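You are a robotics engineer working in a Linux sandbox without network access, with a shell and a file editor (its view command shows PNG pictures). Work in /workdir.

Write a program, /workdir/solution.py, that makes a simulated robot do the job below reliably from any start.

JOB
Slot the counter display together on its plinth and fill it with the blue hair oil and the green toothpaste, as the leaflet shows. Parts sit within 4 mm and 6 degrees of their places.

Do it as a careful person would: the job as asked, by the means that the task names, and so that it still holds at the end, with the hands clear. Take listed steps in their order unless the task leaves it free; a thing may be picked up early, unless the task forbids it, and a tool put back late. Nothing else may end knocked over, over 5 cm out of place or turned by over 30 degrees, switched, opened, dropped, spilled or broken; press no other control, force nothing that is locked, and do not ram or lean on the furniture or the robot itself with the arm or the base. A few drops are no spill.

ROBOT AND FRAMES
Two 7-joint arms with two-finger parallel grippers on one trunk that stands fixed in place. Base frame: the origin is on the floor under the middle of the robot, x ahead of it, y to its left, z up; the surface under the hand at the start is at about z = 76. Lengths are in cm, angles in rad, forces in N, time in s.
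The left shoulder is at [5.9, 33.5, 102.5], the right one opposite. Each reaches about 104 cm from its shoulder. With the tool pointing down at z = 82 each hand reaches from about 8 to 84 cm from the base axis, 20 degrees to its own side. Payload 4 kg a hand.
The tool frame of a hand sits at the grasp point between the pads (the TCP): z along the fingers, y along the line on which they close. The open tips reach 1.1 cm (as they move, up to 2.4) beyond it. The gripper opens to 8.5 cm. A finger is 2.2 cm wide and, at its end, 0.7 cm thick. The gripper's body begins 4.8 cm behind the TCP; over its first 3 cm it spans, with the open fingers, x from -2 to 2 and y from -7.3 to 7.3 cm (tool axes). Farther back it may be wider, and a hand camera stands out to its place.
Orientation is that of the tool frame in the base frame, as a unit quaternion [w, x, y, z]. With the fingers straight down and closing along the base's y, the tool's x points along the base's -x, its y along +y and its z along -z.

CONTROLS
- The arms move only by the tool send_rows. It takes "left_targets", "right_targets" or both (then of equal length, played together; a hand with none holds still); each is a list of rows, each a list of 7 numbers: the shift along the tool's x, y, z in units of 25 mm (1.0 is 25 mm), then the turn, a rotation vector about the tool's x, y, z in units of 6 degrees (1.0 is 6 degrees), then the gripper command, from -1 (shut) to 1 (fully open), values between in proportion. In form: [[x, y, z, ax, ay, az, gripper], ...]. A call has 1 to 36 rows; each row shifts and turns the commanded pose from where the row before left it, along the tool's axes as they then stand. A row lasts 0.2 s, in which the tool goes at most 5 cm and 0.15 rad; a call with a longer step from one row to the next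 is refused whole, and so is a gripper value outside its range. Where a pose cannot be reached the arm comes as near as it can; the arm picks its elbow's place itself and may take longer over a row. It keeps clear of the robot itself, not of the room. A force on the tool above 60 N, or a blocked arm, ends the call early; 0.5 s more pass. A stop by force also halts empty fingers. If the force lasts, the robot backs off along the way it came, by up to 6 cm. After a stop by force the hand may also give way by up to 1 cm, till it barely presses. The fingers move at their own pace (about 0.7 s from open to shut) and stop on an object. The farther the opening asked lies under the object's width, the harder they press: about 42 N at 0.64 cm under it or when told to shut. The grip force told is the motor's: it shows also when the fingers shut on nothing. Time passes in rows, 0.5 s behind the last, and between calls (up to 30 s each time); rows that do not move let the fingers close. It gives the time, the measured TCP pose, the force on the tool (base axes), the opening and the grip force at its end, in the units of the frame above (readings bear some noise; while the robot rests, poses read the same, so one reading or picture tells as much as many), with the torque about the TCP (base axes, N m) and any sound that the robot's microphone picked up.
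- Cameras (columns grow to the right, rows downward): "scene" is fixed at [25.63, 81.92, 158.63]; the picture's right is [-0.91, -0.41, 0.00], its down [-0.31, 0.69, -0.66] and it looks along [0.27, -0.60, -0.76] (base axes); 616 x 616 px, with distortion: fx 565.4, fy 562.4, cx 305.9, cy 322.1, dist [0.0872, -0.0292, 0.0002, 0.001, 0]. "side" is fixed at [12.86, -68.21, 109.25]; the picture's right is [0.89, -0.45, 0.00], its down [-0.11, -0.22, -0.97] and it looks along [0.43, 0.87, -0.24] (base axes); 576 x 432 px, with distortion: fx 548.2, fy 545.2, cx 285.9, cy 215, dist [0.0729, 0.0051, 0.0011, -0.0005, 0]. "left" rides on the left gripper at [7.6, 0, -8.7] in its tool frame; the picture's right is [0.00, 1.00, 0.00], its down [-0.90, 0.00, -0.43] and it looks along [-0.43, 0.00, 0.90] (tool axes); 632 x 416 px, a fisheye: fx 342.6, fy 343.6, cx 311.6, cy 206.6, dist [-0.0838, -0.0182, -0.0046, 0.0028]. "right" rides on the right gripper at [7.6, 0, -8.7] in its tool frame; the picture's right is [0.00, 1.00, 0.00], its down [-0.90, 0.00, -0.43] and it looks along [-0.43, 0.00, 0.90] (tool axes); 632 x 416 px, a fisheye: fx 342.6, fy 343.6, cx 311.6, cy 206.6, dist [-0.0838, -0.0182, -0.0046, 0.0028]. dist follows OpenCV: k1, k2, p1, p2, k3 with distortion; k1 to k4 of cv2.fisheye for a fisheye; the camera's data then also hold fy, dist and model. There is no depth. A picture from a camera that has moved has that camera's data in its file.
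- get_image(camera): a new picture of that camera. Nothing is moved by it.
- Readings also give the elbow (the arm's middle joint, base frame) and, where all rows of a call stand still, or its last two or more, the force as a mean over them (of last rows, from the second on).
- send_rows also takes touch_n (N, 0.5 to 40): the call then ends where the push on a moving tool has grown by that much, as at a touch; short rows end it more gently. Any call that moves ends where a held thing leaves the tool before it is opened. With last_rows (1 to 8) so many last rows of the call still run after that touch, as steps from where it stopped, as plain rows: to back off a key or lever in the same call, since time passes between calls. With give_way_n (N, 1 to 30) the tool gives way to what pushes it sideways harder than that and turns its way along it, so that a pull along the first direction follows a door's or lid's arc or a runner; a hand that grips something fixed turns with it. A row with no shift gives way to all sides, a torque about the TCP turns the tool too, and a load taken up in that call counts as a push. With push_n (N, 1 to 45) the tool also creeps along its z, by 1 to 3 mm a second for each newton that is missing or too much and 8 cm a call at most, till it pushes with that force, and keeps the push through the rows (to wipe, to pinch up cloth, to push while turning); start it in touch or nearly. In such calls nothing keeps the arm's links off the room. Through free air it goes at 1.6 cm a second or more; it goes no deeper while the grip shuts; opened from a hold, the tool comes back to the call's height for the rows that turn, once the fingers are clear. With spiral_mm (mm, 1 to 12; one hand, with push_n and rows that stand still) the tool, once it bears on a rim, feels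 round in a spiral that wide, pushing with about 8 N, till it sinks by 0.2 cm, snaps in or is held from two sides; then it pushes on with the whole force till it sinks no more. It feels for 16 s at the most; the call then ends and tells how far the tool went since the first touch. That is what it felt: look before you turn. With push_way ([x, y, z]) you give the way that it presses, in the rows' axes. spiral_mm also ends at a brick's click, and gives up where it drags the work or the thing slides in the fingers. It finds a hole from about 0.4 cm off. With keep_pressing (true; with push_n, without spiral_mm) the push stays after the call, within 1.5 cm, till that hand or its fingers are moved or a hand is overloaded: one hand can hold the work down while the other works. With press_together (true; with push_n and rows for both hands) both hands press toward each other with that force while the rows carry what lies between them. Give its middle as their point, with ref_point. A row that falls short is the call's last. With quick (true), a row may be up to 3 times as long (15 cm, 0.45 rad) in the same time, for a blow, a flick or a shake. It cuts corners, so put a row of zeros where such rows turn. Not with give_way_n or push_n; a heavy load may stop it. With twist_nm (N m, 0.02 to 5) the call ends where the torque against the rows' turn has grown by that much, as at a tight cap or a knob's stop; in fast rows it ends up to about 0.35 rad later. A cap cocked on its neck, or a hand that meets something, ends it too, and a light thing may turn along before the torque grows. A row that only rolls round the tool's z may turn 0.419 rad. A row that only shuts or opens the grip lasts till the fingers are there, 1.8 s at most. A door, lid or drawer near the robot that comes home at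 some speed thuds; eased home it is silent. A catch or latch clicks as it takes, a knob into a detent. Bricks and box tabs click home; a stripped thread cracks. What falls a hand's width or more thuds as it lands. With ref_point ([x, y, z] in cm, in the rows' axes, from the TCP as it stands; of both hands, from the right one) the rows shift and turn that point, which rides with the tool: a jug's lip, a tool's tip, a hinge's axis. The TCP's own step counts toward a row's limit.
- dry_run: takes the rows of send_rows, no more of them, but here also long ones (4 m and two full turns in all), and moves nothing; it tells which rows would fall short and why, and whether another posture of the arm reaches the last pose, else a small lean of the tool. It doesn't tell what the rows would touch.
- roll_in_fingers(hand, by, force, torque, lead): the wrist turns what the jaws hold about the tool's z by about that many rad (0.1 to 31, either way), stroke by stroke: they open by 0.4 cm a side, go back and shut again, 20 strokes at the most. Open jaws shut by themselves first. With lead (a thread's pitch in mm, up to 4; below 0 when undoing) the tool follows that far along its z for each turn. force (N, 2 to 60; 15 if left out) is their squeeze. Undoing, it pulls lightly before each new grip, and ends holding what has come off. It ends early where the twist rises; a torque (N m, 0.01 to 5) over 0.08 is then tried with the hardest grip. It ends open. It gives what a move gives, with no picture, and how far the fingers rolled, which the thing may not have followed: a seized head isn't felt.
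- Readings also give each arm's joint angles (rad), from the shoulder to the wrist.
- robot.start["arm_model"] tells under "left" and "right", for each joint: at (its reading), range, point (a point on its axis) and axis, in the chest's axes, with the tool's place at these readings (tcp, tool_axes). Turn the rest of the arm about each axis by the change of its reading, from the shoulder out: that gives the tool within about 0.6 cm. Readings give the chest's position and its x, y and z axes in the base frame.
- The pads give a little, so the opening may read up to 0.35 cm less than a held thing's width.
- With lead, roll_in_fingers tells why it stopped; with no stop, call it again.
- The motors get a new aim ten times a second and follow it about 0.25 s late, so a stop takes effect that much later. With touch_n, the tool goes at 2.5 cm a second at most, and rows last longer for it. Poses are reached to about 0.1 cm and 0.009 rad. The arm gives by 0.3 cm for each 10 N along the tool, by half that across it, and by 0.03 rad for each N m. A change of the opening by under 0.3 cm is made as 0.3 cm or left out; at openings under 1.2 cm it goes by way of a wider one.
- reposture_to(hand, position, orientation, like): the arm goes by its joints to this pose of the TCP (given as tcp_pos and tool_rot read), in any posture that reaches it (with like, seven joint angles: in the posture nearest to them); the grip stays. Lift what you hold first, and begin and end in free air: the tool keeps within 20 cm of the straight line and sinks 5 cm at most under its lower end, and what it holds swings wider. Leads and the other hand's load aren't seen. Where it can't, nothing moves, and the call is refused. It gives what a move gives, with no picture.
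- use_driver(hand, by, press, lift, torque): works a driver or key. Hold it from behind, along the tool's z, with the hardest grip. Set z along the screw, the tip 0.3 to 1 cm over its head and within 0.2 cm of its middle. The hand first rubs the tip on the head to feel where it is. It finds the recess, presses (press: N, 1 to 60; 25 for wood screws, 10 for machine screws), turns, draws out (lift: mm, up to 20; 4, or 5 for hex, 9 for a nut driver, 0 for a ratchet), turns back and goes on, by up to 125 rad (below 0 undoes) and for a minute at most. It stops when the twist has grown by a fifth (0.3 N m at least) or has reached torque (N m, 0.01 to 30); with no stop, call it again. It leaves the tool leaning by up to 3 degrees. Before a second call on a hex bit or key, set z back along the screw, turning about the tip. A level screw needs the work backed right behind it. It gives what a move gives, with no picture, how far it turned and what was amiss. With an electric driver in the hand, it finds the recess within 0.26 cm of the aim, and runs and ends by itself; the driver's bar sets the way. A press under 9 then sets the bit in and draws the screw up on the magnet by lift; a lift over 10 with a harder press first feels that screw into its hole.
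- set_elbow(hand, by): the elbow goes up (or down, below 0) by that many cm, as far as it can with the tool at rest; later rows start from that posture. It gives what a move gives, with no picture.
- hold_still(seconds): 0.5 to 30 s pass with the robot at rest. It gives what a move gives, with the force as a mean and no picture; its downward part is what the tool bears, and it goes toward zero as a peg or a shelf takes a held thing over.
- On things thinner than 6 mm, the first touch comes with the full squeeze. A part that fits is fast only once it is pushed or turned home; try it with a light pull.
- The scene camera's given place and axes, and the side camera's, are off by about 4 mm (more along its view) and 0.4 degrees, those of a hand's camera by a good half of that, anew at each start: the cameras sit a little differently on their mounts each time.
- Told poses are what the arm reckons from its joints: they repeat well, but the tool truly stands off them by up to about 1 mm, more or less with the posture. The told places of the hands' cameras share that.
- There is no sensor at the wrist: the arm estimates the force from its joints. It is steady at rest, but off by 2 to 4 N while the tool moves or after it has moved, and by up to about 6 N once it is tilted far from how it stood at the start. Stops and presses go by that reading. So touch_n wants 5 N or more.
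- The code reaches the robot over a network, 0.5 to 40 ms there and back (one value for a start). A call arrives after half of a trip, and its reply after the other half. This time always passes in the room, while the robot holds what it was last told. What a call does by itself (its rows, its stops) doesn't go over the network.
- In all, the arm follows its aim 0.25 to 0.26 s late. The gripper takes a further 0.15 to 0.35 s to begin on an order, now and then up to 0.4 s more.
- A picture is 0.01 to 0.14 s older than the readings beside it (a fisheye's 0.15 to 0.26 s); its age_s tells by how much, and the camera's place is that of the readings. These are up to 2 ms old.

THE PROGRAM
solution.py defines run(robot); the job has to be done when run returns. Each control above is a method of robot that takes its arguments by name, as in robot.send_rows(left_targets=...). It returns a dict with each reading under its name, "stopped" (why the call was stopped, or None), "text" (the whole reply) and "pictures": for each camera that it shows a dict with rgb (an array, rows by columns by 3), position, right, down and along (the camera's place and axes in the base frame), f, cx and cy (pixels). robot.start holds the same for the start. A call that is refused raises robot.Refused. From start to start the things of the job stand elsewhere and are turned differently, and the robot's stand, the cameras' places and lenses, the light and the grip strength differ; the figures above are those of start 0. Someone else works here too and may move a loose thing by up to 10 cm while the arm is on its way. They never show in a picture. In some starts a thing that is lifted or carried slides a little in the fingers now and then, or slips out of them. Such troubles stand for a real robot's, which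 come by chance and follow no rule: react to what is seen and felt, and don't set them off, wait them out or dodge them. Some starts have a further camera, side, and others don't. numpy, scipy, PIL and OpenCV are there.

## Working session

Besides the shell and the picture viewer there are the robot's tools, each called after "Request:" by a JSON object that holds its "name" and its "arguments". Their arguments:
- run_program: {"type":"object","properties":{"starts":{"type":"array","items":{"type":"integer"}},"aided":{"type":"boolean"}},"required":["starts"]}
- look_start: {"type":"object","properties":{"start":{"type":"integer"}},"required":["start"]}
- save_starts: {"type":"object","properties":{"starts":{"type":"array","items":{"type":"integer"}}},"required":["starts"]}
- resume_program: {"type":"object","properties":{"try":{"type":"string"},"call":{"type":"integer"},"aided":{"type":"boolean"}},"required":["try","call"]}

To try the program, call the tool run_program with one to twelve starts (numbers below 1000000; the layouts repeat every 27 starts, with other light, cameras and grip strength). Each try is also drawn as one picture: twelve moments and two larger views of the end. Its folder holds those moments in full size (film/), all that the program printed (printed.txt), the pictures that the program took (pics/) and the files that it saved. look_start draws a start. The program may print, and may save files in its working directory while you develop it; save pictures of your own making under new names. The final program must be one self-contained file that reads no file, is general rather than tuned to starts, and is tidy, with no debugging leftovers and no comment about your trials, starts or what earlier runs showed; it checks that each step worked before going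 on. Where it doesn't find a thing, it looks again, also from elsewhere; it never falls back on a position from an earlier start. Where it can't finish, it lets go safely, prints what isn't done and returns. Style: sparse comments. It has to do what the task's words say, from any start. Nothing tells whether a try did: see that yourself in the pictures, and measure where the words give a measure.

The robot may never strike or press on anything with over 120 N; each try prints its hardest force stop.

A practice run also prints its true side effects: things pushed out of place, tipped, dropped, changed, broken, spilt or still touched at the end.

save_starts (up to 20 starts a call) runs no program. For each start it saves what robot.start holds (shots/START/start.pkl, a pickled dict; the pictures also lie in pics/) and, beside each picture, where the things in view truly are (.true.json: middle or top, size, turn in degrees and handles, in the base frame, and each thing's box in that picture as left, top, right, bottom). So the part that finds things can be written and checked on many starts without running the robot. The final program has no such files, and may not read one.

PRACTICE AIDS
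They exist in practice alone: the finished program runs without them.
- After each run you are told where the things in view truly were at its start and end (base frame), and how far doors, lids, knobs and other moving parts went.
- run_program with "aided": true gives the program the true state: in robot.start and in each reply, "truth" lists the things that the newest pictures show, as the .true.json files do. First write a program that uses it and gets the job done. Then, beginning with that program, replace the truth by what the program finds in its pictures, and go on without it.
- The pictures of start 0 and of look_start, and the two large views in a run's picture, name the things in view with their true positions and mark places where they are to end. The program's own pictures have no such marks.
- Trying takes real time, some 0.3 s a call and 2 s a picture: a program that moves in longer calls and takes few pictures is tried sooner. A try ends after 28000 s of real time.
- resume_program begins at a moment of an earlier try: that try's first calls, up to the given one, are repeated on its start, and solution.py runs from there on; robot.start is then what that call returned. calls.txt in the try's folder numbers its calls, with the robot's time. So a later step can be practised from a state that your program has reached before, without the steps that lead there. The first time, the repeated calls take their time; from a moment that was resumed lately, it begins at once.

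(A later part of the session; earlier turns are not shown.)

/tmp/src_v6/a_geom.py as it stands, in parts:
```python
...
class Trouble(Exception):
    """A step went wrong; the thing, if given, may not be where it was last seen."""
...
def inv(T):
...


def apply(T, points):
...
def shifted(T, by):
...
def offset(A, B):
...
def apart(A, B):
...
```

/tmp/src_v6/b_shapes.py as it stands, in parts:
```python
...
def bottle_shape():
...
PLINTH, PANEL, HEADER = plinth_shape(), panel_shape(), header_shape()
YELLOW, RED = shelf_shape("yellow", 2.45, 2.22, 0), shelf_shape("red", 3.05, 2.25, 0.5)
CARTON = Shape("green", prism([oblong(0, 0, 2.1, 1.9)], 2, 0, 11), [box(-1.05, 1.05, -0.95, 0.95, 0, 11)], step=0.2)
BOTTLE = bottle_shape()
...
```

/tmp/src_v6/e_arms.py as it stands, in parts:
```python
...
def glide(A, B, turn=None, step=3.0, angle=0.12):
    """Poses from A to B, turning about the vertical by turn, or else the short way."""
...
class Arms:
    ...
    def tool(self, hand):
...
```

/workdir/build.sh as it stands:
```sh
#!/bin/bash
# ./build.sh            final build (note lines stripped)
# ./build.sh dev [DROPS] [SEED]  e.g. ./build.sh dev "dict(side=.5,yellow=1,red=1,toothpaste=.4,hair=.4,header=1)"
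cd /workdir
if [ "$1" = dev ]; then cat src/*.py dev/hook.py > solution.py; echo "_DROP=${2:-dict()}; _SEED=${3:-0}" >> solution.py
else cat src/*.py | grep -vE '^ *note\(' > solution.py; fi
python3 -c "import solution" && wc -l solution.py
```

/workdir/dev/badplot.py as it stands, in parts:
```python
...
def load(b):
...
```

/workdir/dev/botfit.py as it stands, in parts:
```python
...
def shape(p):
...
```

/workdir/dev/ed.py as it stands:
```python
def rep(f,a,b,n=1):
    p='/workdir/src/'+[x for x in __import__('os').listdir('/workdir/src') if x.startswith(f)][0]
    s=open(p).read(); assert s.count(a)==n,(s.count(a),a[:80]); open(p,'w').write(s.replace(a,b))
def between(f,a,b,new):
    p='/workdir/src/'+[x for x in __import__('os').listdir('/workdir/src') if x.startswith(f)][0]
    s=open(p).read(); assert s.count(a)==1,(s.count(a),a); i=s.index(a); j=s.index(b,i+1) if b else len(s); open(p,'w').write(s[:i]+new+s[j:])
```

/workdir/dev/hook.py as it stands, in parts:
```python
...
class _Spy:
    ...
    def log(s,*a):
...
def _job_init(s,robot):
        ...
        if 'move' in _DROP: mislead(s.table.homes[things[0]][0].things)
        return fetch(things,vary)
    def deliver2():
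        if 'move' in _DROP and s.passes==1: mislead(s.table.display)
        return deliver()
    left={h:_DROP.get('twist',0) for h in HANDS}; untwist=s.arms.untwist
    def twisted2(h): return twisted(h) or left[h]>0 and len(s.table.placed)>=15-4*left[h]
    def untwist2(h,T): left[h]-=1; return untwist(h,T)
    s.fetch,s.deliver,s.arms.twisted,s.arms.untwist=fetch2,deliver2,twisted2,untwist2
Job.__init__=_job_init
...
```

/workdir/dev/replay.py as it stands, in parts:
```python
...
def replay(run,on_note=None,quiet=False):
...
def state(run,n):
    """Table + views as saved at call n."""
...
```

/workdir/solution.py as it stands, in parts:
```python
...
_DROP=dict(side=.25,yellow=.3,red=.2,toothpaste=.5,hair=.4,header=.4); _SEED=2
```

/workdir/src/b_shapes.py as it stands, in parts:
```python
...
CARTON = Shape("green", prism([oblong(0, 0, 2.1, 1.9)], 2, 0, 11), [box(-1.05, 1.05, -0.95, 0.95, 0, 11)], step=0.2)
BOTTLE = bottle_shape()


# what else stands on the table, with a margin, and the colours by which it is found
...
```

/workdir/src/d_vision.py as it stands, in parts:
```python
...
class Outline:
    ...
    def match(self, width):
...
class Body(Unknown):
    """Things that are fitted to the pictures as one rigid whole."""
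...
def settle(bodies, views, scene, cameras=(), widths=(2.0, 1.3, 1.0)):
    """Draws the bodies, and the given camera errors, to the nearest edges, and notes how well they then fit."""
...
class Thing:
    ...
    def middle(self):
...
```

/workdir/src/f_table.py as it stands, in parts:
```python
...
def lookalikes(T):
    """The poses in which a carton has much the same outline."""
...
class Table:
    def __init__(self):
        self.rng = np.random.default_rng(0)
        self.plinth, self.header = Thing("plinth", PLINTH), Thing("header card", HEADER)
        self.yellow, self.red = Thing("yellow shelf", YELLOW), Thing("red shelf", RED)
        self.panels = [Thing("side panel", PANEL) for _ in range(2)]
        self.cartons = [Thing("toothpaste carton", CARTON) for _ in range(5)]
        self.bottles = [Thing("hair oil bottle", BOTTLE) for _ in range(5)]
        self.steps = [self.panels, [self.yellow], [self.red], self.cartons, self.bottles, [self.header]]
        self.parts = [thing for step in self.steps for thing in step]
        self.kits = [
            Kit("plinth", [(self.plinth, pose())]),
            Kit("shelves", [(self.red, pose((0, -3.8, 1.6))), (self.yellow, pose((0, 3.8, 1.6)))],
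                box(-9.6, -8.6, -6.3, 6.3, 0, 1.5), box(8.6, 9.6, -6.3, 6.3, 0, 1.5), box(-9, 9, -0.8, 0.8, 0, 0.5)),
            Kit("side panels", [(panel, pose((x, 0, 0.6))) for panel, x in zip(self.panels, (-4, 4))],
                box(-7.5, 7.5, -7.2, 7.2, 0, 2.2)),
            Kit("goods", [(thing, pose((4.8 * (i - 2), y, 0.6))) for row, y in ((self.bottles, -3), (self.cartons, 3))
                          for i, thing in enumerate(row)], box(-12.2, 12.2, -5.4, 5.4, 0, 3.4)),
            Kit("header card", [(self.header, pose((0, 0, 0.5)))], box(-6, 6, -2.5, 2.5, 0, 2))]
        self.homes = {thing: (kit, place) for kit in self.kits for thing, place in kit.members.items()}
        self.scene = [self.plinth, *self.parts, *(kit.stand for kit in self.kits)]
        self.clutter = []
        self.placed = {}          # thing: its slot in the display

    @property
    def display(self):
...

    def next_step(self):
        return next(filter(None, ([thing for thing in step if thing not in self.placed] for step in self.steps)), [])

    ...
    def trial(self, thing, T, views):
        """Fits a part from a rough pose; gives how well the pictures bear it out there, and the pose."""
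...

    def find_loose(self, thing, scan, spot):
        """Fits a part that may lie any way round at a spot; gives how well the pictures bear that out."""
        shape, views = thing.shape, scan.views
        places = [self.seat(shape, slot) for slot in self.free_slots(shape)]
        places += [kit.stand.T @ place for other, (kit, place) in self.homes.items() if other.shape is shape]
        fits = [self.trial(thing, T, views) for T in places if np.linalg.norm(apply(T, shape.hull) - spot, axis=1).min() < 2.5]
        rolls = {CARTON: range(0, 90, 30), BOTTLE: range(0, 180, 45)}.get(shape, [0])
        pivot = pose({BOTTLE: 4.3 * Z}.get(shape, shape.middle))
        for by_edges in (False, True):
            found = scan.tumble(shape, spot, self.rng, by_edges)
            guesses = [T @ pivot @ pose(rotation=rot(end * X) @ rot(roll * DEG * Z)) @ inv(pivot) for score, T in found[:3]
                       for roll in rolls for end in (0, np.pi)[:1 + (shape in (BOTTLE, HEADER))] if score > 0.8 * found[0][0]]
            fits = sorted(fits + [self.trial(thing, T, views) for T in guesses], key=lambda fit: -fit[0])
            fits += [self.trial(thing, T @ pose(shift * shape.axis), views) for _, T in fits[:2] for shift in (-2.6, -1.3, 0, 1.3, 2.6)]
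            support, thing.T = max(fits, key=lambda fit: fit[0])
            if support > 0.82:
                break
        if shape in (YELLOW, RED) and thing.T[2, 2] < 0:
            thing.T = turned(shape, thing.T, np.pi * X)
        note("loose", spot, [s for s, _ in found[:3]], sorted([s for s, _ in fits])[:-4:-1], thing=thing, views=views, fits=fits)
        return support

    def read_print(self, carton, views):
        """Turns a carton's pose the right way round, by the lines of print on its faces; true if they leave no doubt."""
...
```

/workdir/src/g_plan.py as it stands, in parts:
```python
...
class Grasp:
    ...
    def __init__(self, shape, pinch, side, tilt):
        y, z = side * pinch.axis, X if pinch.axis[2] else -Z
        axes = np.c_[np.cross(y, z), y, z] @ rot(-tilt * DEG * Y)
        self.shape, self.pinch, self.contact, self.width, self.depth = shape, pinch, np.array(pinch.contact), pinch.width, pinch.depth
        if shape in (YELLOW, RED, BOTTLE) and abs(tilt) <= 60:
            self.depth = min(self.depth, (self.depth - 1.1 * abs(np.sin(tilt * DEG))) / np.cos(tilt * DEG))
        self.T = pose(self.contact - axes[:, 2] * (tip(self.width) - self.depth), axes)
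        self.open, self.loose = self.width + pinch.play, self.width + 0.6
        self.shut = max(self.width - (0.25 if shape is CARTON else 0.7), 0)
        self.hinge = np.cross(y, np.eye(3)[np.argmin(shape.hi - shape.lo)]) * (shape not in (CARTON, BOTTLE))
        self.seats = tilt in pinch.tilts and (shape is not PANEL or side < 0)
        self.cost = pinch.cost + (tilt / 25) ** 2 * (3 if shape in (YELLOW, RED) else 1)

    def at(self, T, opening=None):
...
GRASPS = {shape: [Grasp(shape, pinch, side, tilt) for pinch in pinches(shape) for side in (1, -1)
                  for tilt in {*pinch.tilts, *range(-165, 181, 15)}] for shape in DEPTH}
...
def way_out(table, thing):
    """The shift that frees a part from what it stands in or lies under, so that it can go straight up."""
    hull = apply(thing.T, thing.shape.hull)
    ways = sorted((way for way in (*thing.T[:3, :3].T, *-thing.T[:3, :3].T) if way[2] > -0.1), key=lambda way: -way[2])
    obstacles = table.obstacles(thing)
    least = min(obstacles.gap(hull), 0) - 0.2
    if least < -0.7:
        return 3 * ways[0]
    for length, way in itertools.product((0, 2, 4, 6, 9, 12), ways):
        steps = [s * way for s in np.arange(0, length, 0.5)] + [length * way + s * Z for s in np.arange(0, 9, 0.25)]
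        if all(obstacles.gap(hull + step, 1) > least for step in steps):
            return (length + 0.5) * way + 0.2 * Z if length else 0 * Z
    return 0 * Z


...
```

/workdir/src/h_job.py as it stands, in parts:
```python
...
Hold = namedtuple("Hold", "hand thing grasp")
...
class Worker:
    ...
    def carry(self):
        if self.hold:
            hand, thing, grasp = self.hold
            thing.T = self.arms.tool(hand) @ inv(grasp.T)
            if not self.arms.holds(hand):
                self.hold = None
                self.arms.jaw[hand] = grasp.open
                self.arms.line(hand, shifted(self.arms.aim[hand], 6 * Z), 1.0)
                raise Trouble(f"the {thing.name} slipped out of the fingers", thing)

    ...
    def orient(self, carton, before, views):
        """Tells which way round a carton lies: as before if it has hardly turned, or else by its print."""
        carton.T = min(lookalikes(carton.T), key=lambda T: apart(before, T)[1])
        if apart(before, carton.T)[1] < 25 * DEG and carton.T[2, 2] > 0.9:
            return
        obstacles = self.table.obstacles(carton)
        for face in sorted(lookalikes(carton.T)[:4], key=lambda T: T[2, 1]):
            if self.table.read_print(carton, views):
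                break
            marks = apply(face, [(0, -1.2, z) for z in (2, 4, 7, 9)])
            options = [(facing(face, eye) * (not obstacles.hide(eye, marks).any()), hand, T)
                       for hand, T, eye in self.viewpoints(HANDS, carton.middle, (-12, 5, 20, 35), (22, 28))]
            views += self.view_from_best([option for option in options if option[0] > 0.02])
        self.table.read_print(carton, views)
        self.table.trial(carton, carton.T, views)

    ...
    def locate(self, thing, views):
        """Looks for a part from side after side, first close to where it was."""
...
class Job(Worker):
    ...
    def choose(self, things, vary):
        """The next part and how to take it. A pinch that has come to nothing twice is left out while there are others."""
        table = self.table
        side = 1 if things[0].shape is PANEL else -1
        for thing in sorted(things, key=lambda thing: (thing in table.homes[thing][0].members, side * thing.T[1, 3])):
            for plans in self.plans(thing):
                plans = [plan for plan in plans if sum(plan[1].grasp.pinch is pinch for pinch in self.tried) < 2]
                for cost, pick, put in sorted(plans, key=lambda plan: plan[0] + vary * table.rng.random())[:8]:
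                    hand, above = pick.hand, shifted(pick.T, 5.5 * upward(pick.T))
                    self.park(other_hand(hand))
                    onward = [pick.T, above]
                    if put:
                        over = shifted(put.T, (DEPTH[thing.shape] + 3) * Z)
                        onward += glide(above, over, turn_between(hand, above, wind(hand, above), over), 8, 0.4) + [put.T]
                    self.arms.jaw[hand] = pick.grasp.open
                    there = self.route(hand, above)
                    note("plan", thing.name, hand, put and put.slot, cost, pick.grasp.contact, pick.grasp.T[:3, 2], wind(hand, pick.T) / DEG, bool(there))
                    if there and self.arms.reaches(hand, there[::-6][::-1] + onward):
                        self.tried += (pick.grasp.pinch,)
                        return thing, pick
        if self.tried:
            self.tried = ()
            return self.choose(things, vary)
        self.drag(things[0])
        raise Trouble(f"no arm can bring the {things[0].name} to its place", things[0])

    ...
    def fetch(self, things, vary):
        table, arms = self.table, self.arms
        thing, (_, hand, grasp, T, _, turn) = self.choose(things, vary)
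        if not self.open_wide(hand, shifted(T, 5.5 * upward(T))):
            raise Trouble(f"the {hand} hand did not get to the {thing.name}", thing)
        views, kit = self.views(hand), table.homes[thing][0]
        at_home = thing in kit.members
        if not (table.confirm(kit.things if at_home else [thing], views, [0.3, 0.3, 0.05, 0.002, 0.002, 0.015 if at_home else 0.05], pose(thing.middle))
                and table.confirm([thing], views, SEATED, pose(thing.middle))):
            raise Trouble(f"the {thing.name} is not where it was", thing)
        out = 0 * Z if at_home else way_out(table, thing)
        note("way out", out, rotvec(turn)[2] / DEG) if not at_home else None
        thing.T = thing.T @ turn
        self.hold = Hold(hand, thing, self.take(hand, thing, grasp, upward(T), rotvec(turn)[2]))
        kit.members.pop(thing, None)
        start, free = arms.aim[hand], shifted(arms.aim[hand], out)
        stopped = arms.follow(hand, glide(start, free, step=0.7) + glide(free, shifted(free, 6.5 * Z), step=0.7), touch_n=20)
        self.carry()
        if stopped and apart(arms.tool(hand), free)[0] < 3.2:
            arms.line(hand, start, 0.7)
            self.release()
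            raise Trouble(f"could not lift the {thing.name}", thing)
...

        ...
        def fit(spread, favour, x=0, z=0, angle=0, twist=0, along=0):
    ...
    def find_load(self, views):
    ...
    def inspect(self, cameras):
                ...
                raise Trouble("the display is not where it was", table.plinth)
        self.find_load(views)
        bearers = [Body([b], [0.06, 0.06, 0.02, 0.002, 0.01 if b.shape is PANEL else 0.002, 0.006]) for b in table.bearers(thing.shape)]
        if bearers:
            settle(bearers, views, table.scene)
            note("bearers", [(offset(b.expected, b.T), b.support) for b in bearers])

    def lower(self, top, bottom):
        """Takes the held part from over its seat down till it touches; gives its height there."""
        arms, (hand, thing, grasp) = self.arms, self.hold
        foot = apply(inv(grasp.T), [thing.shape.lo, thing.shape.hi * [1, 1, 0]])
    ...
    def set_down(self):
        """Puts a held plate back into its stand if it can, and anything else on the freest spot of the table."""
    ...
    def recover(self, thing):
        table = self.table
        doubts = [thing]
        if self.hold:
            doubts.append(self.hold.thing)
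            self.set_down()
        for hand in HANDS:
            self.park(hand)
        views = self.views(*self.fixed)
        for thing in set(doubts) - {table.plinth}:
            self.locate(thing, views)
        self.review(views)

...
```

```bash
cd /workdir && python3 - <<'E'
exec(open('/workdir/dev/ed.py').read())
rep('h_','''        self.table.read_print(carton, views)
        self.table.trial(carton, carton.T, views)
''','''        if not self.table.read_print(carton, views):
            self.table.unread.add(carton)
        self.table.trial(carton, carton.T, views)
''')
rep('f_','''        self.placed = {}          # thing: its slot in the display
''','''        self.placed = {}          # thing: its slot in the display
        self.unread = set()       # cartons that may be the wrong way up
''')
rep('h_','''        self.find_load(views)
        bearers = [''','''        self.find_load(views)
        if thing in table.unread and table.read_print(thing, views):
            table.unread.remove(thing)
            T = inv(thing.T) @ self.arms.tool(hand)
            self.hold = Hold(hand, thing, min(GRASPS[CARTON], key=lambda grasp: apart(grasp.T, T) @ (1, 3) - grasp.seats).at(T))
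        self.carry()
        bearers = [''')
E
grep -n "def apart" -A4 src/a_geom.py
python3 - <<'E'
p='/workdir/dev/hook.py'; s=open(p).read()
s=s.replace("    s.fetch,s.deliver,s.arms.twisted,","""    orient=s.orient
    def orient2(c,before,views):
        orient(c,before,views)
        if _DROP.get('wrong') and c.T[2,2]<.5 and rng.random()<_DROP['wrong']:
            c.T=lookalikes(c.T)[4]; s.table.unread.add(c); robot.log('FORCED wrong way up')
    s.orient=orient2
    s.fetch,s.deliver,s.arms.twisted,""",1) if 'orient2' not in s else s
open(p,'w').write(s)
E
grep -c orient2 dev/hook.py; python3 dev/lg.py 30_111 249 392 | grep -v " dry " | cut -c1-170
```

```text
64:def apart(A, B):
65-    d = offset(A, B)
66-    return np.linalg.norm(d[:3]), np.linalg.norm(d[3:])
67-
68-
2
249 TROUBLE carton slipped out of fingers
262 spot [50 28 87.50]
266 spot [50 28 87]
266 loose [50 28 87] [.44 .43] [.87 .86 .86] | T 48.8 28 83.8 y-83 t13 d[.11 -.03 -.04] 0.5 myt13
267 plan carton left -2 .09 [0 0 9.60] [0 0 -1] 286.84 True
272 way out [0 0 0] 0
277 gripped 1.88 7.90 [2.50 .20 2.10] | T 49 28 83.8 y-84 t13 d[-.02 -.06 -.05] 0 myt12
282 load <-.02 .11 -.02|-0 -1.8 0.1> [.97 .94]  | T 48.9 28 90.2 y-84 t12 d[.18 -.20 -.02] 0.5 myt12
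282 lifted True
290 load <.17 .05 -.19|-0.2 -0.6 0.1> [.94 1]  | T 48.8 28 92.3 y-83 t0 d[.04 .08 .11] -0.5
291 entry None | T 48.9 28.1 90.3 y-84 t3 d[.13 -.12 .09] 0.2
294 load <-.11 .02 -.05|0.5 2.9 -0.2> [1.04 1.01]  | T 48.9 28.1 90.3 y-83 t3 d[.13 .03 .15] -0.6
298 down [0 0 0] 4.12 [-.50 1.40 -.20] | T 48.8 28.2 90.7 y-83 t4 d[.14 .14 -2.85] -0.6
302 load <.13 .05 -2.11|0.1 -2.3 0.2> [.49 .50] [.70] | T 48.7 28.2 93.9 y-83 t4 d[.10 .23 -.78] -0.8
312 load <-.35 -.05 -.83|-0.6 5.5 0.2> [.75 1]  | T 48.8 27.9 93 y-84 t6 d[.12 -.01 .11] -0.5
314 meet right [0 0 1.40] [0 1 0] False [46.20 1.26 95.34] [-.12 -.71 -.69] [-.12 .71 -.69]
324 load <-.15 0 .07|0 0.4 -0.3> [1.02 .99]  | T 46 0 93.9 y-4 t47 d[.09 -.03 -.05] 0.1 myt47
330 gripped 2.08 6.20 [2.80 -.30 .60] | T 46 0 93.9 y-4 t48 d[.09 -.03 -.06] 0 myt48
334 meet left [0 0 9.60] [0 0 -1] True [47.13 -3.36 91.72] [-.41 .59 -.70] [.19 -.69 -.70]
343 load <-.06 .01 .02|0.5 0.1 0> [1.10 1.07]  | T 46 0 94 y25 t46 d[.04 -.05 -.12] 0.3 myt46
349 gripped 1.88 10.40 [1.40 3.60 .40] | T 46 0 93.9 y25 t46 d[.05 -.08 -.05] 0.4 myt46
361 load <.08 .02 -.16|0.3 0 -0> [.93 .98]  | T 48.8 28 92.2 y97 t0 d[.03 -.05 .15] -0.3
362 entry touch@6 | T 49 28 90.4 y96 t1 d[.01 -.14 .08] -0.4
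366 load <0 0 -.03|-0.2 -1.1 -0> [1.02 1.01]  | T 48.9 28 91.9 y96 t1 d[.03 -.07 .10] -0.4
367 entry touch@6 | T 48.9 27.9 90.4 y96 t1 d[.02 -.04 .09] -0.4
371 load <.02 .01 -.03|-0.2 -0.2 -0.1> [1.04 .98]  | T 48.9 28 91.8 y96 t1 d[-.03 -.11 .16] -0.3
372 entry touch@6 | T 49 27.9 90.4 y96 t0 d[.06 -.06 .11] -0.3
376 load <.03 .01 .01|-0.1 -0.2 -0> [1.04 1.01]  | T 49 28 91.9 y96 t0 d[.03 -.13 .07] -0.3
377 entry touch@6 | T 49 27.9 90.4 y96 t0 d[.04 -.06 .09] -0.3
381 load <0 -.01 -.01|-0 -0.1 -0.1> [1.05 1.02]  | T 49 28 91.9 y96 t0 d[.02 -.12 .06] -0.2
382 entry touch@6 | T 49 27.9 90.4 y95 t1 d[-.01 -.09 .12] 0.3
386 load <.01 -.02 0|-0.1 -0.2 -0.2> [1.05 1.02]  | T 49 28 91.9 y95 t1 d[-.03 -.06 .10] 0.5
387 entry touch@6 | T 49 28 90.4 y95 t0 d[.07 -.14 .10] 0.5
388 TROUBLE carton does not go in
```

```bash
cd /workdir && python3 dev/lg.py 30_111 225 470 all | grep -v " dry " | grep "bearers\|confirm\|FORCED\|TROUBLE\|loose\|PLACED\|plan\|down" | cut -c1-150 | awk 'NR<26 || NR>36'; python3 - <<'E'
import pickle
c=pickle.load(open('/workdir/runs/030_start111/calls.pkl','rb')); k=0; last=None
for n,a,d in c[1:]:
    if d is None: continue
    k+=1
    if n=='get_image' and 200<k<480:
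        tr=d['truth']; tr=tr['things'] if isinstance(tr,dict) else tr
        y=[(t['centre'],t['yaw'],t['tilt']) for t in tr if t['name']=='yellow shelf']
        if y and y!=last: print(k,y); last=y
E
```

```text
227 plan carton left -2 .96 [0 0 9.60] [0 0 -1] 121.18 True
232 confirm goods 11 <-.10 -.04 .04|-0.1 -0.1 0.1> .89 340.20
232 confirm carton 1 <.02 -.02 -.02|0 -0.2 -0.1> .91 62.99
248 FORCED DROP carton 18 24
249 TROUBLE carton slipped out of fingers
266 loose [50 28 87] [.44 .43] [.87 .86 .86] | T 48.8 28 83.8 y-83 t13 d[.11 -.03 -.04] 0.5 myt13
266 confirm plinth 5 <-.01 .05 0|0 0.1 0.1> .88 3041.36
266 confirm red shelf 1 <.02 -.01 .03|0.7 -0.3 -0> .91 884.21
266 confirm yellow shelf 1 <-.08 -.01 0|0.6 -0.1 0.1> .92 1001.59
267 plan carton left -2 .09 [0 0 9.60] [0 0 -1] 286.84 True
272 confirm carton 1 <.04 -.03 0|-0 -0 -1.7> .91 49.69
272 confirm carton 1 <.03 -.01 0|-0.1 -0.4 0.1> .91 49.56
290 confirm plinth 5 <-.01 .04 .02|-0.1 0.1 -0.1> .69 1162.94
290 bearers [[<-.08 -.02 .01|-0 -0.1 -0.5> .61]]
294 confirm plinth 5 <-.17 -.03 -.03|-0.2 -0.3 -0.1> .65 1147.34
294 bearers [[<-.07 0 0|-0 0 -0.1> .56]]
298 down [0 0 0] 4.12 [-.50 1.40 -.20] | T 48.8 28.2 90.7 y-83 t4 d[.14 .14 -2.85] -0.6
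302 confirm plinth 5 <.18 .03 -.02|0 0.2 0.2> .68 1151.50
302 bearers [[<-.02 .01 0|-0 -0 -0.1> .59]]
312 confirm plinth 5 <.03 -.01 0|0 0.1 -0.2> .68 1672.55
312 bearers [[<.05 -.09 .01|0 -0.1 0.7> .59]]
324 confirm carton 1 <0 0 -.01|-0 0 -0> .93 135.33
343 confirm carton 1 <.01 -.02 -.03|-0 0.1 0.1> .97 142.69
361 confirm plinth 5 <.10 -.08 .01|-0 0.1 -0.2> .64 1312.50
361 bearers [[<.01 .08 0|-0 0 -0.7> .52]]
418 loose [49.50 -11.50 84] [.72] [.90 .90 .90] | T 49.4 -11.3 81.5 y95 t0 d[.08 -.02 -.04] 0.3
428 confirm plinth 5 <-.17 .09 -.03|0.2 0.1 0.2> .66 3614.43
428 confirm red shelf 1 <0 .01 -.03|-0.4 -0.1 -0.2> .84 1184.99
428 confirm yellow shelf 1 <.06 -.33 .21|-0.1 1 1.9> .56 1185.42
429 plan carton left -2 .80 [0 0 9.60] [0 0 -1] 51.08 True
434 confirm carton 1 <-.08 .01 .01|-0 0 0.4> .96 79.11
434 confirm carton 1 <0 0 0|-0 0.1 -0> .96 79.34
454 confirm plinth 5 <.09 -.05 .04|0.1 -0 0.1> .79 1534.62
454 bearers [[<-.06 -.04 .02|-0 0.1 0.4> .73]]
458 confirm plinth 5 <-.01 -.03 .10|-0 0.1 -0.1> .82 1502.37
458 bearers [[<-.06 -.02 .02|-0 0.1 0> .75]]
461 down [0 0 0] 5.93 [.90 0 1.40] | T 48.4 28 90.4 y98 t2 d[.05 -.13 -.20] -0.1
465 confirm plinth 5 <-.03 .02 .05|-0.2 0.1 -0.2> .73 1527.22
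465 bearers [[<-.02 .08 .01|-0 0.1 -0.4> .71]]
469 confirm plinth 5 <-.01 -.01 -.02|0 0 0.1> .82 1504.37
469 bearers [[<-.01 .01 .02|0 0.1 -0> .72]]
201 [([49.7, 20.3, 83.4], -83.0, 0)]
253 [([49.7, 20.4, 83.4], -83.0, 0)]
280 [([49.2, 20.7, 84.9], -81.0, 8)]
289 [([49.1, 20.3, 84.1], -81.0, 3)]
293 [([49.1, 20.7, 84.1], -81.0, 3)]
301 [([49.2, 20.3, 84.1], -81.0, 3)]
464 [([49.4, 20.3, 84.1], -82.0, 3)]
476 [([49.5, 20.4, 84.1], -82.0, 3)]
```

```bash
cd /workdir; cat > dev/track.py <<'E'
"""track RUN name lo hi: true pose changes of a thing"""
import pickle,sys,glob
r,_,st=sys.argv[1].partition('_')
c=pickle.load(open(glob.glob(f'/workdir/runs/{int(r):03d}_start{st}')[0]+'/calls.pkl','rb')); k=0; last=None
for n,a,d in c[1:]:
    if d is None: continue
    k+=1
    if n=='get_image' and int(sys.argv[3])<k<int(sys.argv[4]):
        tr=d['truth']; tr=tr['things'] if isinstance(tr,dict) else tr
        y=[(t['centre'],t['yaw'],t['tilt']) for t in tr if sys.argv[2] in t['name']]
        if y and (not last or abs(y[0][0][2]-last[0][0][2])>.11): print(k,y); last=y
E
python3 dev/track.py 30_111 yellow 200 2000; python3 dev/track.py 30_111 red 200 2000
python3 - <<'E'
import re,glob,numpy as np,collections
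S=collections.defaultdict(list)
for f in sorted(glob.glob('/workdir/runs/02[789]*/log.txt')+glob.glob('/workdir/runs/030*/log.txt')):
    cur=None
    for l in open(f):
        m=re.match(r'\[(\d+) .*?\] plan (\w+)',l)
        if m: cur=m[2]
        m=re.match(r'\[(\d+) .*?\] bearers (.*)',l)
        if m:
            for s in re.findall(r'> ([\d.]+)\]',m[2]): S['under '+cur].append((float(s),f.split('/')[-2][1:].replace('start',''),m[1]))
        m=re.match(r'\[(\d+) .*?\] confirm (\w+) [a-z ]+ 1 <.*> ([\d.]+) ([\d.]+)',l)
        if m and float(m[4])>600: S['rev '+m[2]].append((float(m[3]),f.split('/')[-2][1:].replace('start',''),m[1]))
for k,v in S.items():
    v=sorted(x for x in v if x[1]!='30_111'); print(k,len(v),np.percentile([x[0] for x in v],[1,5,50]).round(2),v[:4])
E
```

```text
201 [([49.7, 20.3, 83.4], -83.0, 0)]
280 [([49.2, 20.7, 84.9], -81.0, 8)]
289 [([49.1, 20.3, 84.1], -81.0, 3)]
538 [([49.9, 20.4, 83.4], -83.0, 0)]
201 [([43.5, 19.6, 85.7], -83.0, 1)]
205 [([44.6, 19.8, 83.4], -83.0, 1)]
214 [([44.6, 19.8, 81.4], -83.0, 0)]
under yellow 138 [0.6  0.69 0.88] [(0.41, '30_116', '192'), (0.6, '29_122', '167'), (0.6, '29_122', '171'), (0.61, '27_107', '163')]
under red 134 [0.68 0.72 0.88] [(0.67, '27_12', '246'), (0.68, '28_21', '215'), (0.68, '28_31', '208'), (0.69, '27_107', '214')]
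under toothpaste 330 [0.78 0.82 0.92] [(0.76, '27_13', '259'), (0.76, '28_21', '266'), (0.78, '27_13', '255'), (0.78, '30_133', '643')]
under hair 319 [0.69 0.72 0.87] [(0.67, '27_110', '705'), (0.68, '27_13', '651'), (0.69, '27_13', '647'), (0.69, '29_114', '885')]
under header 126 [0.62 0.7  0.82] [(0.58, '28_21', '706'), (0.62, '28_17', '713'), (0.64, '27_12', '732'), (0.66, '27_110', '758')]
rev header 27 [0.78 0.82 0.91] [(0.77, '27_107', '755'), (0.82, '30_119', '1311'), (0.83, '30_130', '1047'), (0.83, '30_133', '1272')]
rev yellow 15 [0.77 0.78 0.87] [(0.77, '29_114', '293'), (0.79, '27_12', '207'), (0.79, '30_133', '246'), (0.81, '29_116', '209')]
rev red 32 [0.74 0.79 0.87] [(0.73, '30_133', '301'), (0.76, '30_133', '385'), (0.81, '30_119', '529'), (0.81, '30_133', '702')]
rev side 1 [0.83 0.83 0.83] [(0.83, '30_133', '195')]
```

```bash
cd /workdir && python3 dev/lg.py 30_111 1040 1330 all | grep -v " dry " | grep "bearers\|FORCED\|TROUBLE\|loose\|PLACED\|plan\|down\|way out\|entry touch\|confirm red\|confirm bottle" | cut -c1-140 | head -70
```

```text
1046 FORCED DROP bottle 11 15
1047 TROUBLE bottle slipped out of fingers
1064 loose [45.50 14 86.50] [.40 .38 .37] [.90 .90 .90] | T 45.4 14.2 85.9 y-83 t24 d[.01 .04 .02] 0.5 myt24
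1064 confirm bottle 1 <-.18 0 .02|-0 -1.2 0.1> .55 201.09
1064 confirm bottle 1 <.17 -.03 .14|-0 -5.9 0.9> .72 223.12
1072 loose [45 17 84.50] [.27 .26 .26] [.83 .82 .82] | T 45.1 16.5 83.6 y-83 t8 d[.06 .04 0] 0.1 myt8
1072 confirm bottle 1 <-.01 -.03 -.05|-0.3 -0.2 0.4> .83 362.13
1072 confirm bottle 1 <-.10 .02 -.07|-0.1 -0.2 0.5> .88 352.26
1072 confirm bottle 1 <.06 -.01 -.03|-0 -0.3 -0.1> .87 304.83
1075 plan bottle left 1 1.23 [0 0 9.60] [0 0 -1] 114.04 True
1080 confirm bottle 1 <.01 -.11 0|0 -0 0.2> .53 33.87
1080 confirm bottle 1 <.02 -.12 .03|0 -0.1 0.3> .52 34.05
1080 TROUBLE bottle is not where it was
1097 loose [45 17 83.50] [.23 .22 .21] [.83 .83 .83] | T 45.1 16.5 83.6 y-83 t8 d[.05 -.02 -.08] 0 myt8
1097 confirm bottle 1 <.01 -.02 .02|-0 -0.1 0.1> .87 230.05
1097 confirm bottle 1 <.01 -.01 .01|-0 -0.1 -0.1> .86 215.04
1097 confirm bottle 1 <.03 -.03 .01|-0.1 -0.1 -0.1> .80 218.11
1098 plan bottle left None .77 [0 0 5.20] [.71 0 -.71] 129.12 True
1103 confirm bottle 1 <-.08 -.11 -.01|0 0 0.8> .79 197.92
1103 confirm bottle 1 <0 0 0|0.1 0.2 0.3> .79 195.90
1103 way out [0 0 0] -10
1122 confirm bottle 1 <.03 0 .01|0.1 -0 0.1> .81 213.45
1141 bearers [[<-.07 .03 -.02|0 -0 -0.3> .88]]
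1142 entry touch@7 | T 45.3 16.3 94 y96 t0 d[.01 -.07 .08] 0.2
1146 bearers [[<-.02 .01 -.01|0 0 -0.1> .91]]
1147 entry touch@7 | T 45.3 16.1 94 y96 t0 d[-.01 .07 0] 0.1
1151 bearers [[<-.01 0 -.01|0 0 -0> .89]]
1152 entry touch@7 | T 45.2 16.2 94 y97 t0 d[-.01 0 .03] -0.2
1156 bearers [[<0 0 -.01|0 0 -0> .87]]
1157 entry touch@7 | T 45.1 16.2 94 y96 t1 d[.04 -.07 -.01] 0.1
1158 TROUBLE bottle does not go in
1189 loose [50.50 -11.50 78] [.63 .62] [.83 .83 .83] | T 49.8 -7.3 77.9 y97 t84 d[.13 -.05 -.06] 5.5 myt84
1197 confirm bottle 1 <-.11 .03 0|-0 0.3 -0.2> .89 210.76
1197 confirm bottle 1 <-.14 .03 -.01|0.1 0.1 -0.2> .87 198.40
1197 confirm bottle 1 <-.10 .03 0|0.2 -0.1 -0.1> .88 185.53
1198 plan bottle right None .01 [0 0 5.20] [-1 0 0] 109.85 True
1203 confirm bottle 1 <-.04 -.06 0|-0 -0 -0.1> .81 134.98
1203 confirm bottle 1 <0 0 0|-0.1 -0 0.1> .84 134.98
1203 way out [0 0 0] 0
1222 confirm bottle 1 <-.04 0 -.01|0.1 0.1 -0.1> .81 190.90
1242 bearers [[<.08 -.01 0|0 -0 -0.1> .80]]
1243 entry touch@7 | T 45.2 16 94 y96 t0 d[.08 .05 0] 0.2
1249 bearers [[<.02 0 .01|0 -0 0> .81]]
1250 entry touch@6 | T 45.2 16.1 94 y97 t0 d[.06 0 .05] -0.6
1256 bearers [[<0 0 0|0 -0 -0> .82]]
1257 entry touch@6 | T 45.2 16 94 y97 t0 d[.04 .07 .05] -0.8
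1263 bearers [[<.01 0 0|0 -0 -0> .82]]
1264 entry touch@6 | T 45.2 16.1 93.9 y97 t0 d[.03 .04 .14] -0.8
1265 TROUBLE bottle does not go in
1295 loose [50 -10 82] [.77] [.81 .81 .81] | T 49.8 -10.6 81.2 y97 t0 d[.06 .06 .02] 1
1309 confirm bottle 1 <0 .01 -.01|0.1 -0.1 -0.3> .86 280.46
1309 confirm bottle 1 <-.01 -.02 .01|-0.1 0.1 -0.1> .89 278.95
1309 confirm bottle 1 <-.03 -.01 0|-0.1 0.1 -0.1> .89 273.36
1310 plan bottle left 2 .05 [0 0 9.60] [0 0 -1] 233.19 True
1315 confirm bottle 1 <-.07 -.12 .01|-0 -0 -1.4> .74 110.11
1315 confirm bottle 1 <.01 0 0|-0.1 -0.1 -0> .74 110.34
1315 way out [0 0 0] 0
```

```bash
cd /workdir && python3 - <<'E'
exec(open('/workdir/dev/ed.py').read())
rep('f_','''    def find_loose(self''','''    def risen(self, thing, views):
        """True if the pictures show a part lifted off its seat rather than in it."""
        seat = thing.T
        _, T = max((self.trial(thing, shifted(seat, up * Z), views) for up in (0, 0.7)), key=lambda fit: fit[0])
        thing.T = seat
        note("risen?", thing.name, offset(seat, T))
        return (apply(T, thing.shape.hull) - apply(seat, thing.shape.hull))[:, 2].max() > 0.55

    def find_loose(self''')
rep('f_','''    def next_step(self):''','''    def loose(self, thing):
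        return thing not in self.placed and thing not in self.homes[thing][0].members

    def next_step(self):''')
rep('h_','''            note("bearers", [(offset(b.expected, b.T), b.support) for b in bearers])
''','''            note("bearers", [(offset(b.expected, b.T), b.support) for b in bearers])
        for bearer, body in zip(table.bearers(thing.shape), bearers):
            if body.support < 0.75 and table.risen(bearer, views):
                raise Trouble(f"the {bearer.name} has come out of its seat", bearer)
''')
rep('h_','''        for thing in sorted(things, key=lambda thing: (thing in table.homes[thing][0].members, side * thing.T[1, 3])):
''','''        for thing in sorted(things, key=lambda thing: (0, -thing.middle[2]) if table.loose(thing) else (1, side * thing.T[1, 3])):
''')
rep('h_','''        doubts = [thing]
        if self.hold:
            doubts.append(self.hold.thing)
            self.set_down()
''','''        if self.hold:
            self.set_down()
''')
rep('h_','''        for thing in set(doubts) - {table.plinth}:
            self.locate(thing, views)
''','''        for part in table.parts:
            if part is thing or table.loose(part):
                self.locate(part, views)
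''')
rep('g_','''    if least < -0.7:
''','''    if thing.shape in (CARTON, BOTTLE) and abs(thing.T[2, 2]) > 0.75:
        return 5.5 * ways[0]
    if least < -0.7:
''')
rep('h_','''glide(free, shifted(free, 6.5 * Z), step=0.7), touch_n=20)
        self.carry()
        if stopped and apart(arms.tool(hand), free)[0] < 3.2:
''','''glide(free, shifted(free, max(6.5 - out[2], 3) * Z), step=0.7), touch_n=20)
        self.carry()
        if stopped and arms.tool(hand)[2, 3] < start[2, 3] + 3.2:
''')
E
cat > /tmp/t.py <<'E'
exec(open('/workdir/dev/replay.py').read())
def note(*a,**k): print(*a)
s=state('30_111',266); tb=s['tb']; s['thing'].T=None
print([p for p in s['pics'] if 283<p[0]<470])
for a in ((289,290),(293,294),(360,361),(453,454),(597,598)):
    try: vs=[s['view'](n) for n in a]
    except Exception as e: print(e); continue
    print(a,tb.risen(tb.yellow,vs),tb.risen(tb.red,vs),[tb.risen(p,vs) for p in tb.panels])
E
python3 /tmp/t.py
```

```text
[(289, 'left'), (290, 'right'), (293, 'left'), (294, 'right'), (301, 'left'), (302, 'right'), (309, 'left'), (310, 'right'), (311, 'scene'), (312, 'side'), (321, 'right'), (322, 'left'), (323, 'scene'), (324, 'side'), (340, 'left'), (341, 'right'), (342, 'scene'), (343, 'side'), (360, 'left'), (361, 'right'), (365, 'left'), (366, 'right'), (370, 'left'), (371, 'right'), (375, 'left'), (376, 'right'), (380, 'left'), (381, 'right'), (385, 'left'), (386, 'right'), (392, 'left'), (393, 'right'), (405, 'scene'), (406, 'side'), (410, 'right'), (414, 'right'), (418, 'right'), (424, 'left'), (428, 'left'), (434, 'left'), (443, 'left'), (444, 'scene'), (445, 'side'), (453, 'left'), (454, 'right'), (457, 'left'), (458, 'right'), (464, 'left'), (465, 'right'), (468, 'left'), (469, 'right')]
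risen? yellow shelf [-0.09  -0.49   0.642 -0.015  0.059  0.043]
risen? red shelf [ 0.062  0.071  0.052 -0.014 -0.002 -0.002]
risen? side panel [-0.106  0.041 -0.141 -0.006  0.05   0.006]
risen? side panel [-0.207  0.012  0.084 -0.011  0.023  0.003]
(289, 290) True False [np.False_, np.False_]
risen? yellow shelf [-0.528 -0.471  0.685 -0.02   0.056  0.042]
risen? red shelf [-0.199  0.074  0.064 -0.008 -0.005 -0.002]
risen? side panel [-0.066  0.039 -0.181 -0.008 -0.009  0.006]
risen? side panel [-0.168  0.225  0.047  0.015 -0.044  0.002]
(293, 294) True False [np.False_, np.False_]
risen? yellow shelf [-0.04  -0.463  0.666 -0.012  0.058  0.039]
risen? red shelf [ 0.102  0.033 -0.038 -0.003 -0.004 -0.003]
risen? side panel [ 0.117  0.03  -0.052 -0.001  0.025 -0.002]
risen? side panel [-0.145 -0.119  0.234  0.     0.011 -0.006]
(360, 361) True False [np.False_, np.False_]
risen? yellow shelf [-0.073 -0.413  0.594 -0.039  0.056  0.039]
risen? red shelf [ 0.066  0.089  0.024 -0.025 -0.005 -0.005]
risen? side panel [-0.073  0.157  0.087  0.004  0.04   0.004]
risen? side panel [-0.198  0.07   0.061 -0.     0.017 -0.011]
(453, 454) True False [np.False_, np.False_]
risen? yellow shelf [-0.088  0.315 -0.057 -0.008 -0.005  0.013]
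risen? red shelf [-0.152  0.156  0.19  -0.022 -0.007 -0.004]
risen? side panel [-0.119  0.202 -0.125 -0.003  0.006 -0.005]
risen? side panel [-0.219  0.212  0.011  0.004  0.019 -0.004]
(597, 598) False False [np.False_, np.False_]
```

```bash
cd /workdir && python3 - <<'E'
exec(open('/workdir/dev/ed.py').read())
between('h_','''        bearers = [Body([b]''','''    def lower(''','''        bearers = table.bearers(thing.shape)
        bodies = [Body([b], [0.06, 0.06, 0.02, 0.002, 0.01 if b.shape is PANEL else 0.002, 0.006]) for b in bearers]
        if bodies:
            settle(bodies, views, table.scene)
            note("bearers", [(offset(b.expected, b.T), b.support) for b in bodies])
        if thing.shape in GOODS and bodies[0].support < 0.75 and table.risen(bearers[0], views):
            raise Trouble(f"the {bearers[0].name} has come off its tabs", bearers[0])

''')
E
grep -n "(CARTON, BOTTLE)\|(YELLOW, RED)" src/*.py | wc -l
sed -i 's/in (CARTON, BOTTLE)/in GOODS/g; s/in (YELLOW, RED)\b\([^,]\)/in SHELVES\1/g; s/in (YELLOW, RED)/in SHELVES/g' src/*.py
python3 - <<'E'
exec(open('/workdir/dev/ed.py').read())
rep('b_','''BOTTLE = bottle_shape()
''','''BOTTLE = bottle_shape()
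SHELVES, GOODS = (YELLOW, RED), (CARTON, BOTTLE)
''')
E
grep -n "GOODS\|SHELVES" src/*.py | cut -c1-140; ./build.sh dev "dict(side=.15,yellow=.3,red=.2,toothpaste=.6,hair=.3,header=.3,wrong=.7)" 3
```

```text
10
src/b_shapes.py:136:SHELVES, GOODS = (YELLOW, RED), (CARTON, BOTTLE)
src/f_table.py:124:        if shape in GOODS:
src/f_table.py:274:        if shape in SHELVES and thing.T[2, 2] < 0:
src/g_plan.py:46:        self.hinge = np.cross(y, np.eye(3)[np.argmin(shape.hi - shape.lo)]) * (shape not in GOODS)
src/g_plan.py:48:        self.cost = pinch.cost + (tilt / 25) ** 2 * (3 if shape in SHELVES else 1)
src/g_plan.py:123:    return picks(table, thing, GRASPS[thing.shape], shift, (-20, -10, 10, 20) if thing.shape in GOODS else ())
src/g_plan.py:163:    if thing.shape in GOODS and abs(thing.T[2, 2]) > 0.75:
src/h_job.py:246:    if shape in SHELVES:
src/h_job.py:385:            fits += [fit(SLID, 0, along=along) for along in range(-8, 9) if thing.shape in SHELVES]
src/h_job.py:419:        if thing.shape in GOODS and bodies[0].support < 0.75 and table.risen(bearers[0], views):
src/h_job.py:455:                    if shape in GOODS:      # the touch tells their height better than the pictures do
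src/h_job.py:549:        goals = [kit.stand.T @ place @ flip for flip in flips(shape) if grasp.seats and shape not in GOODS and not margin]
2129 solution.py
```

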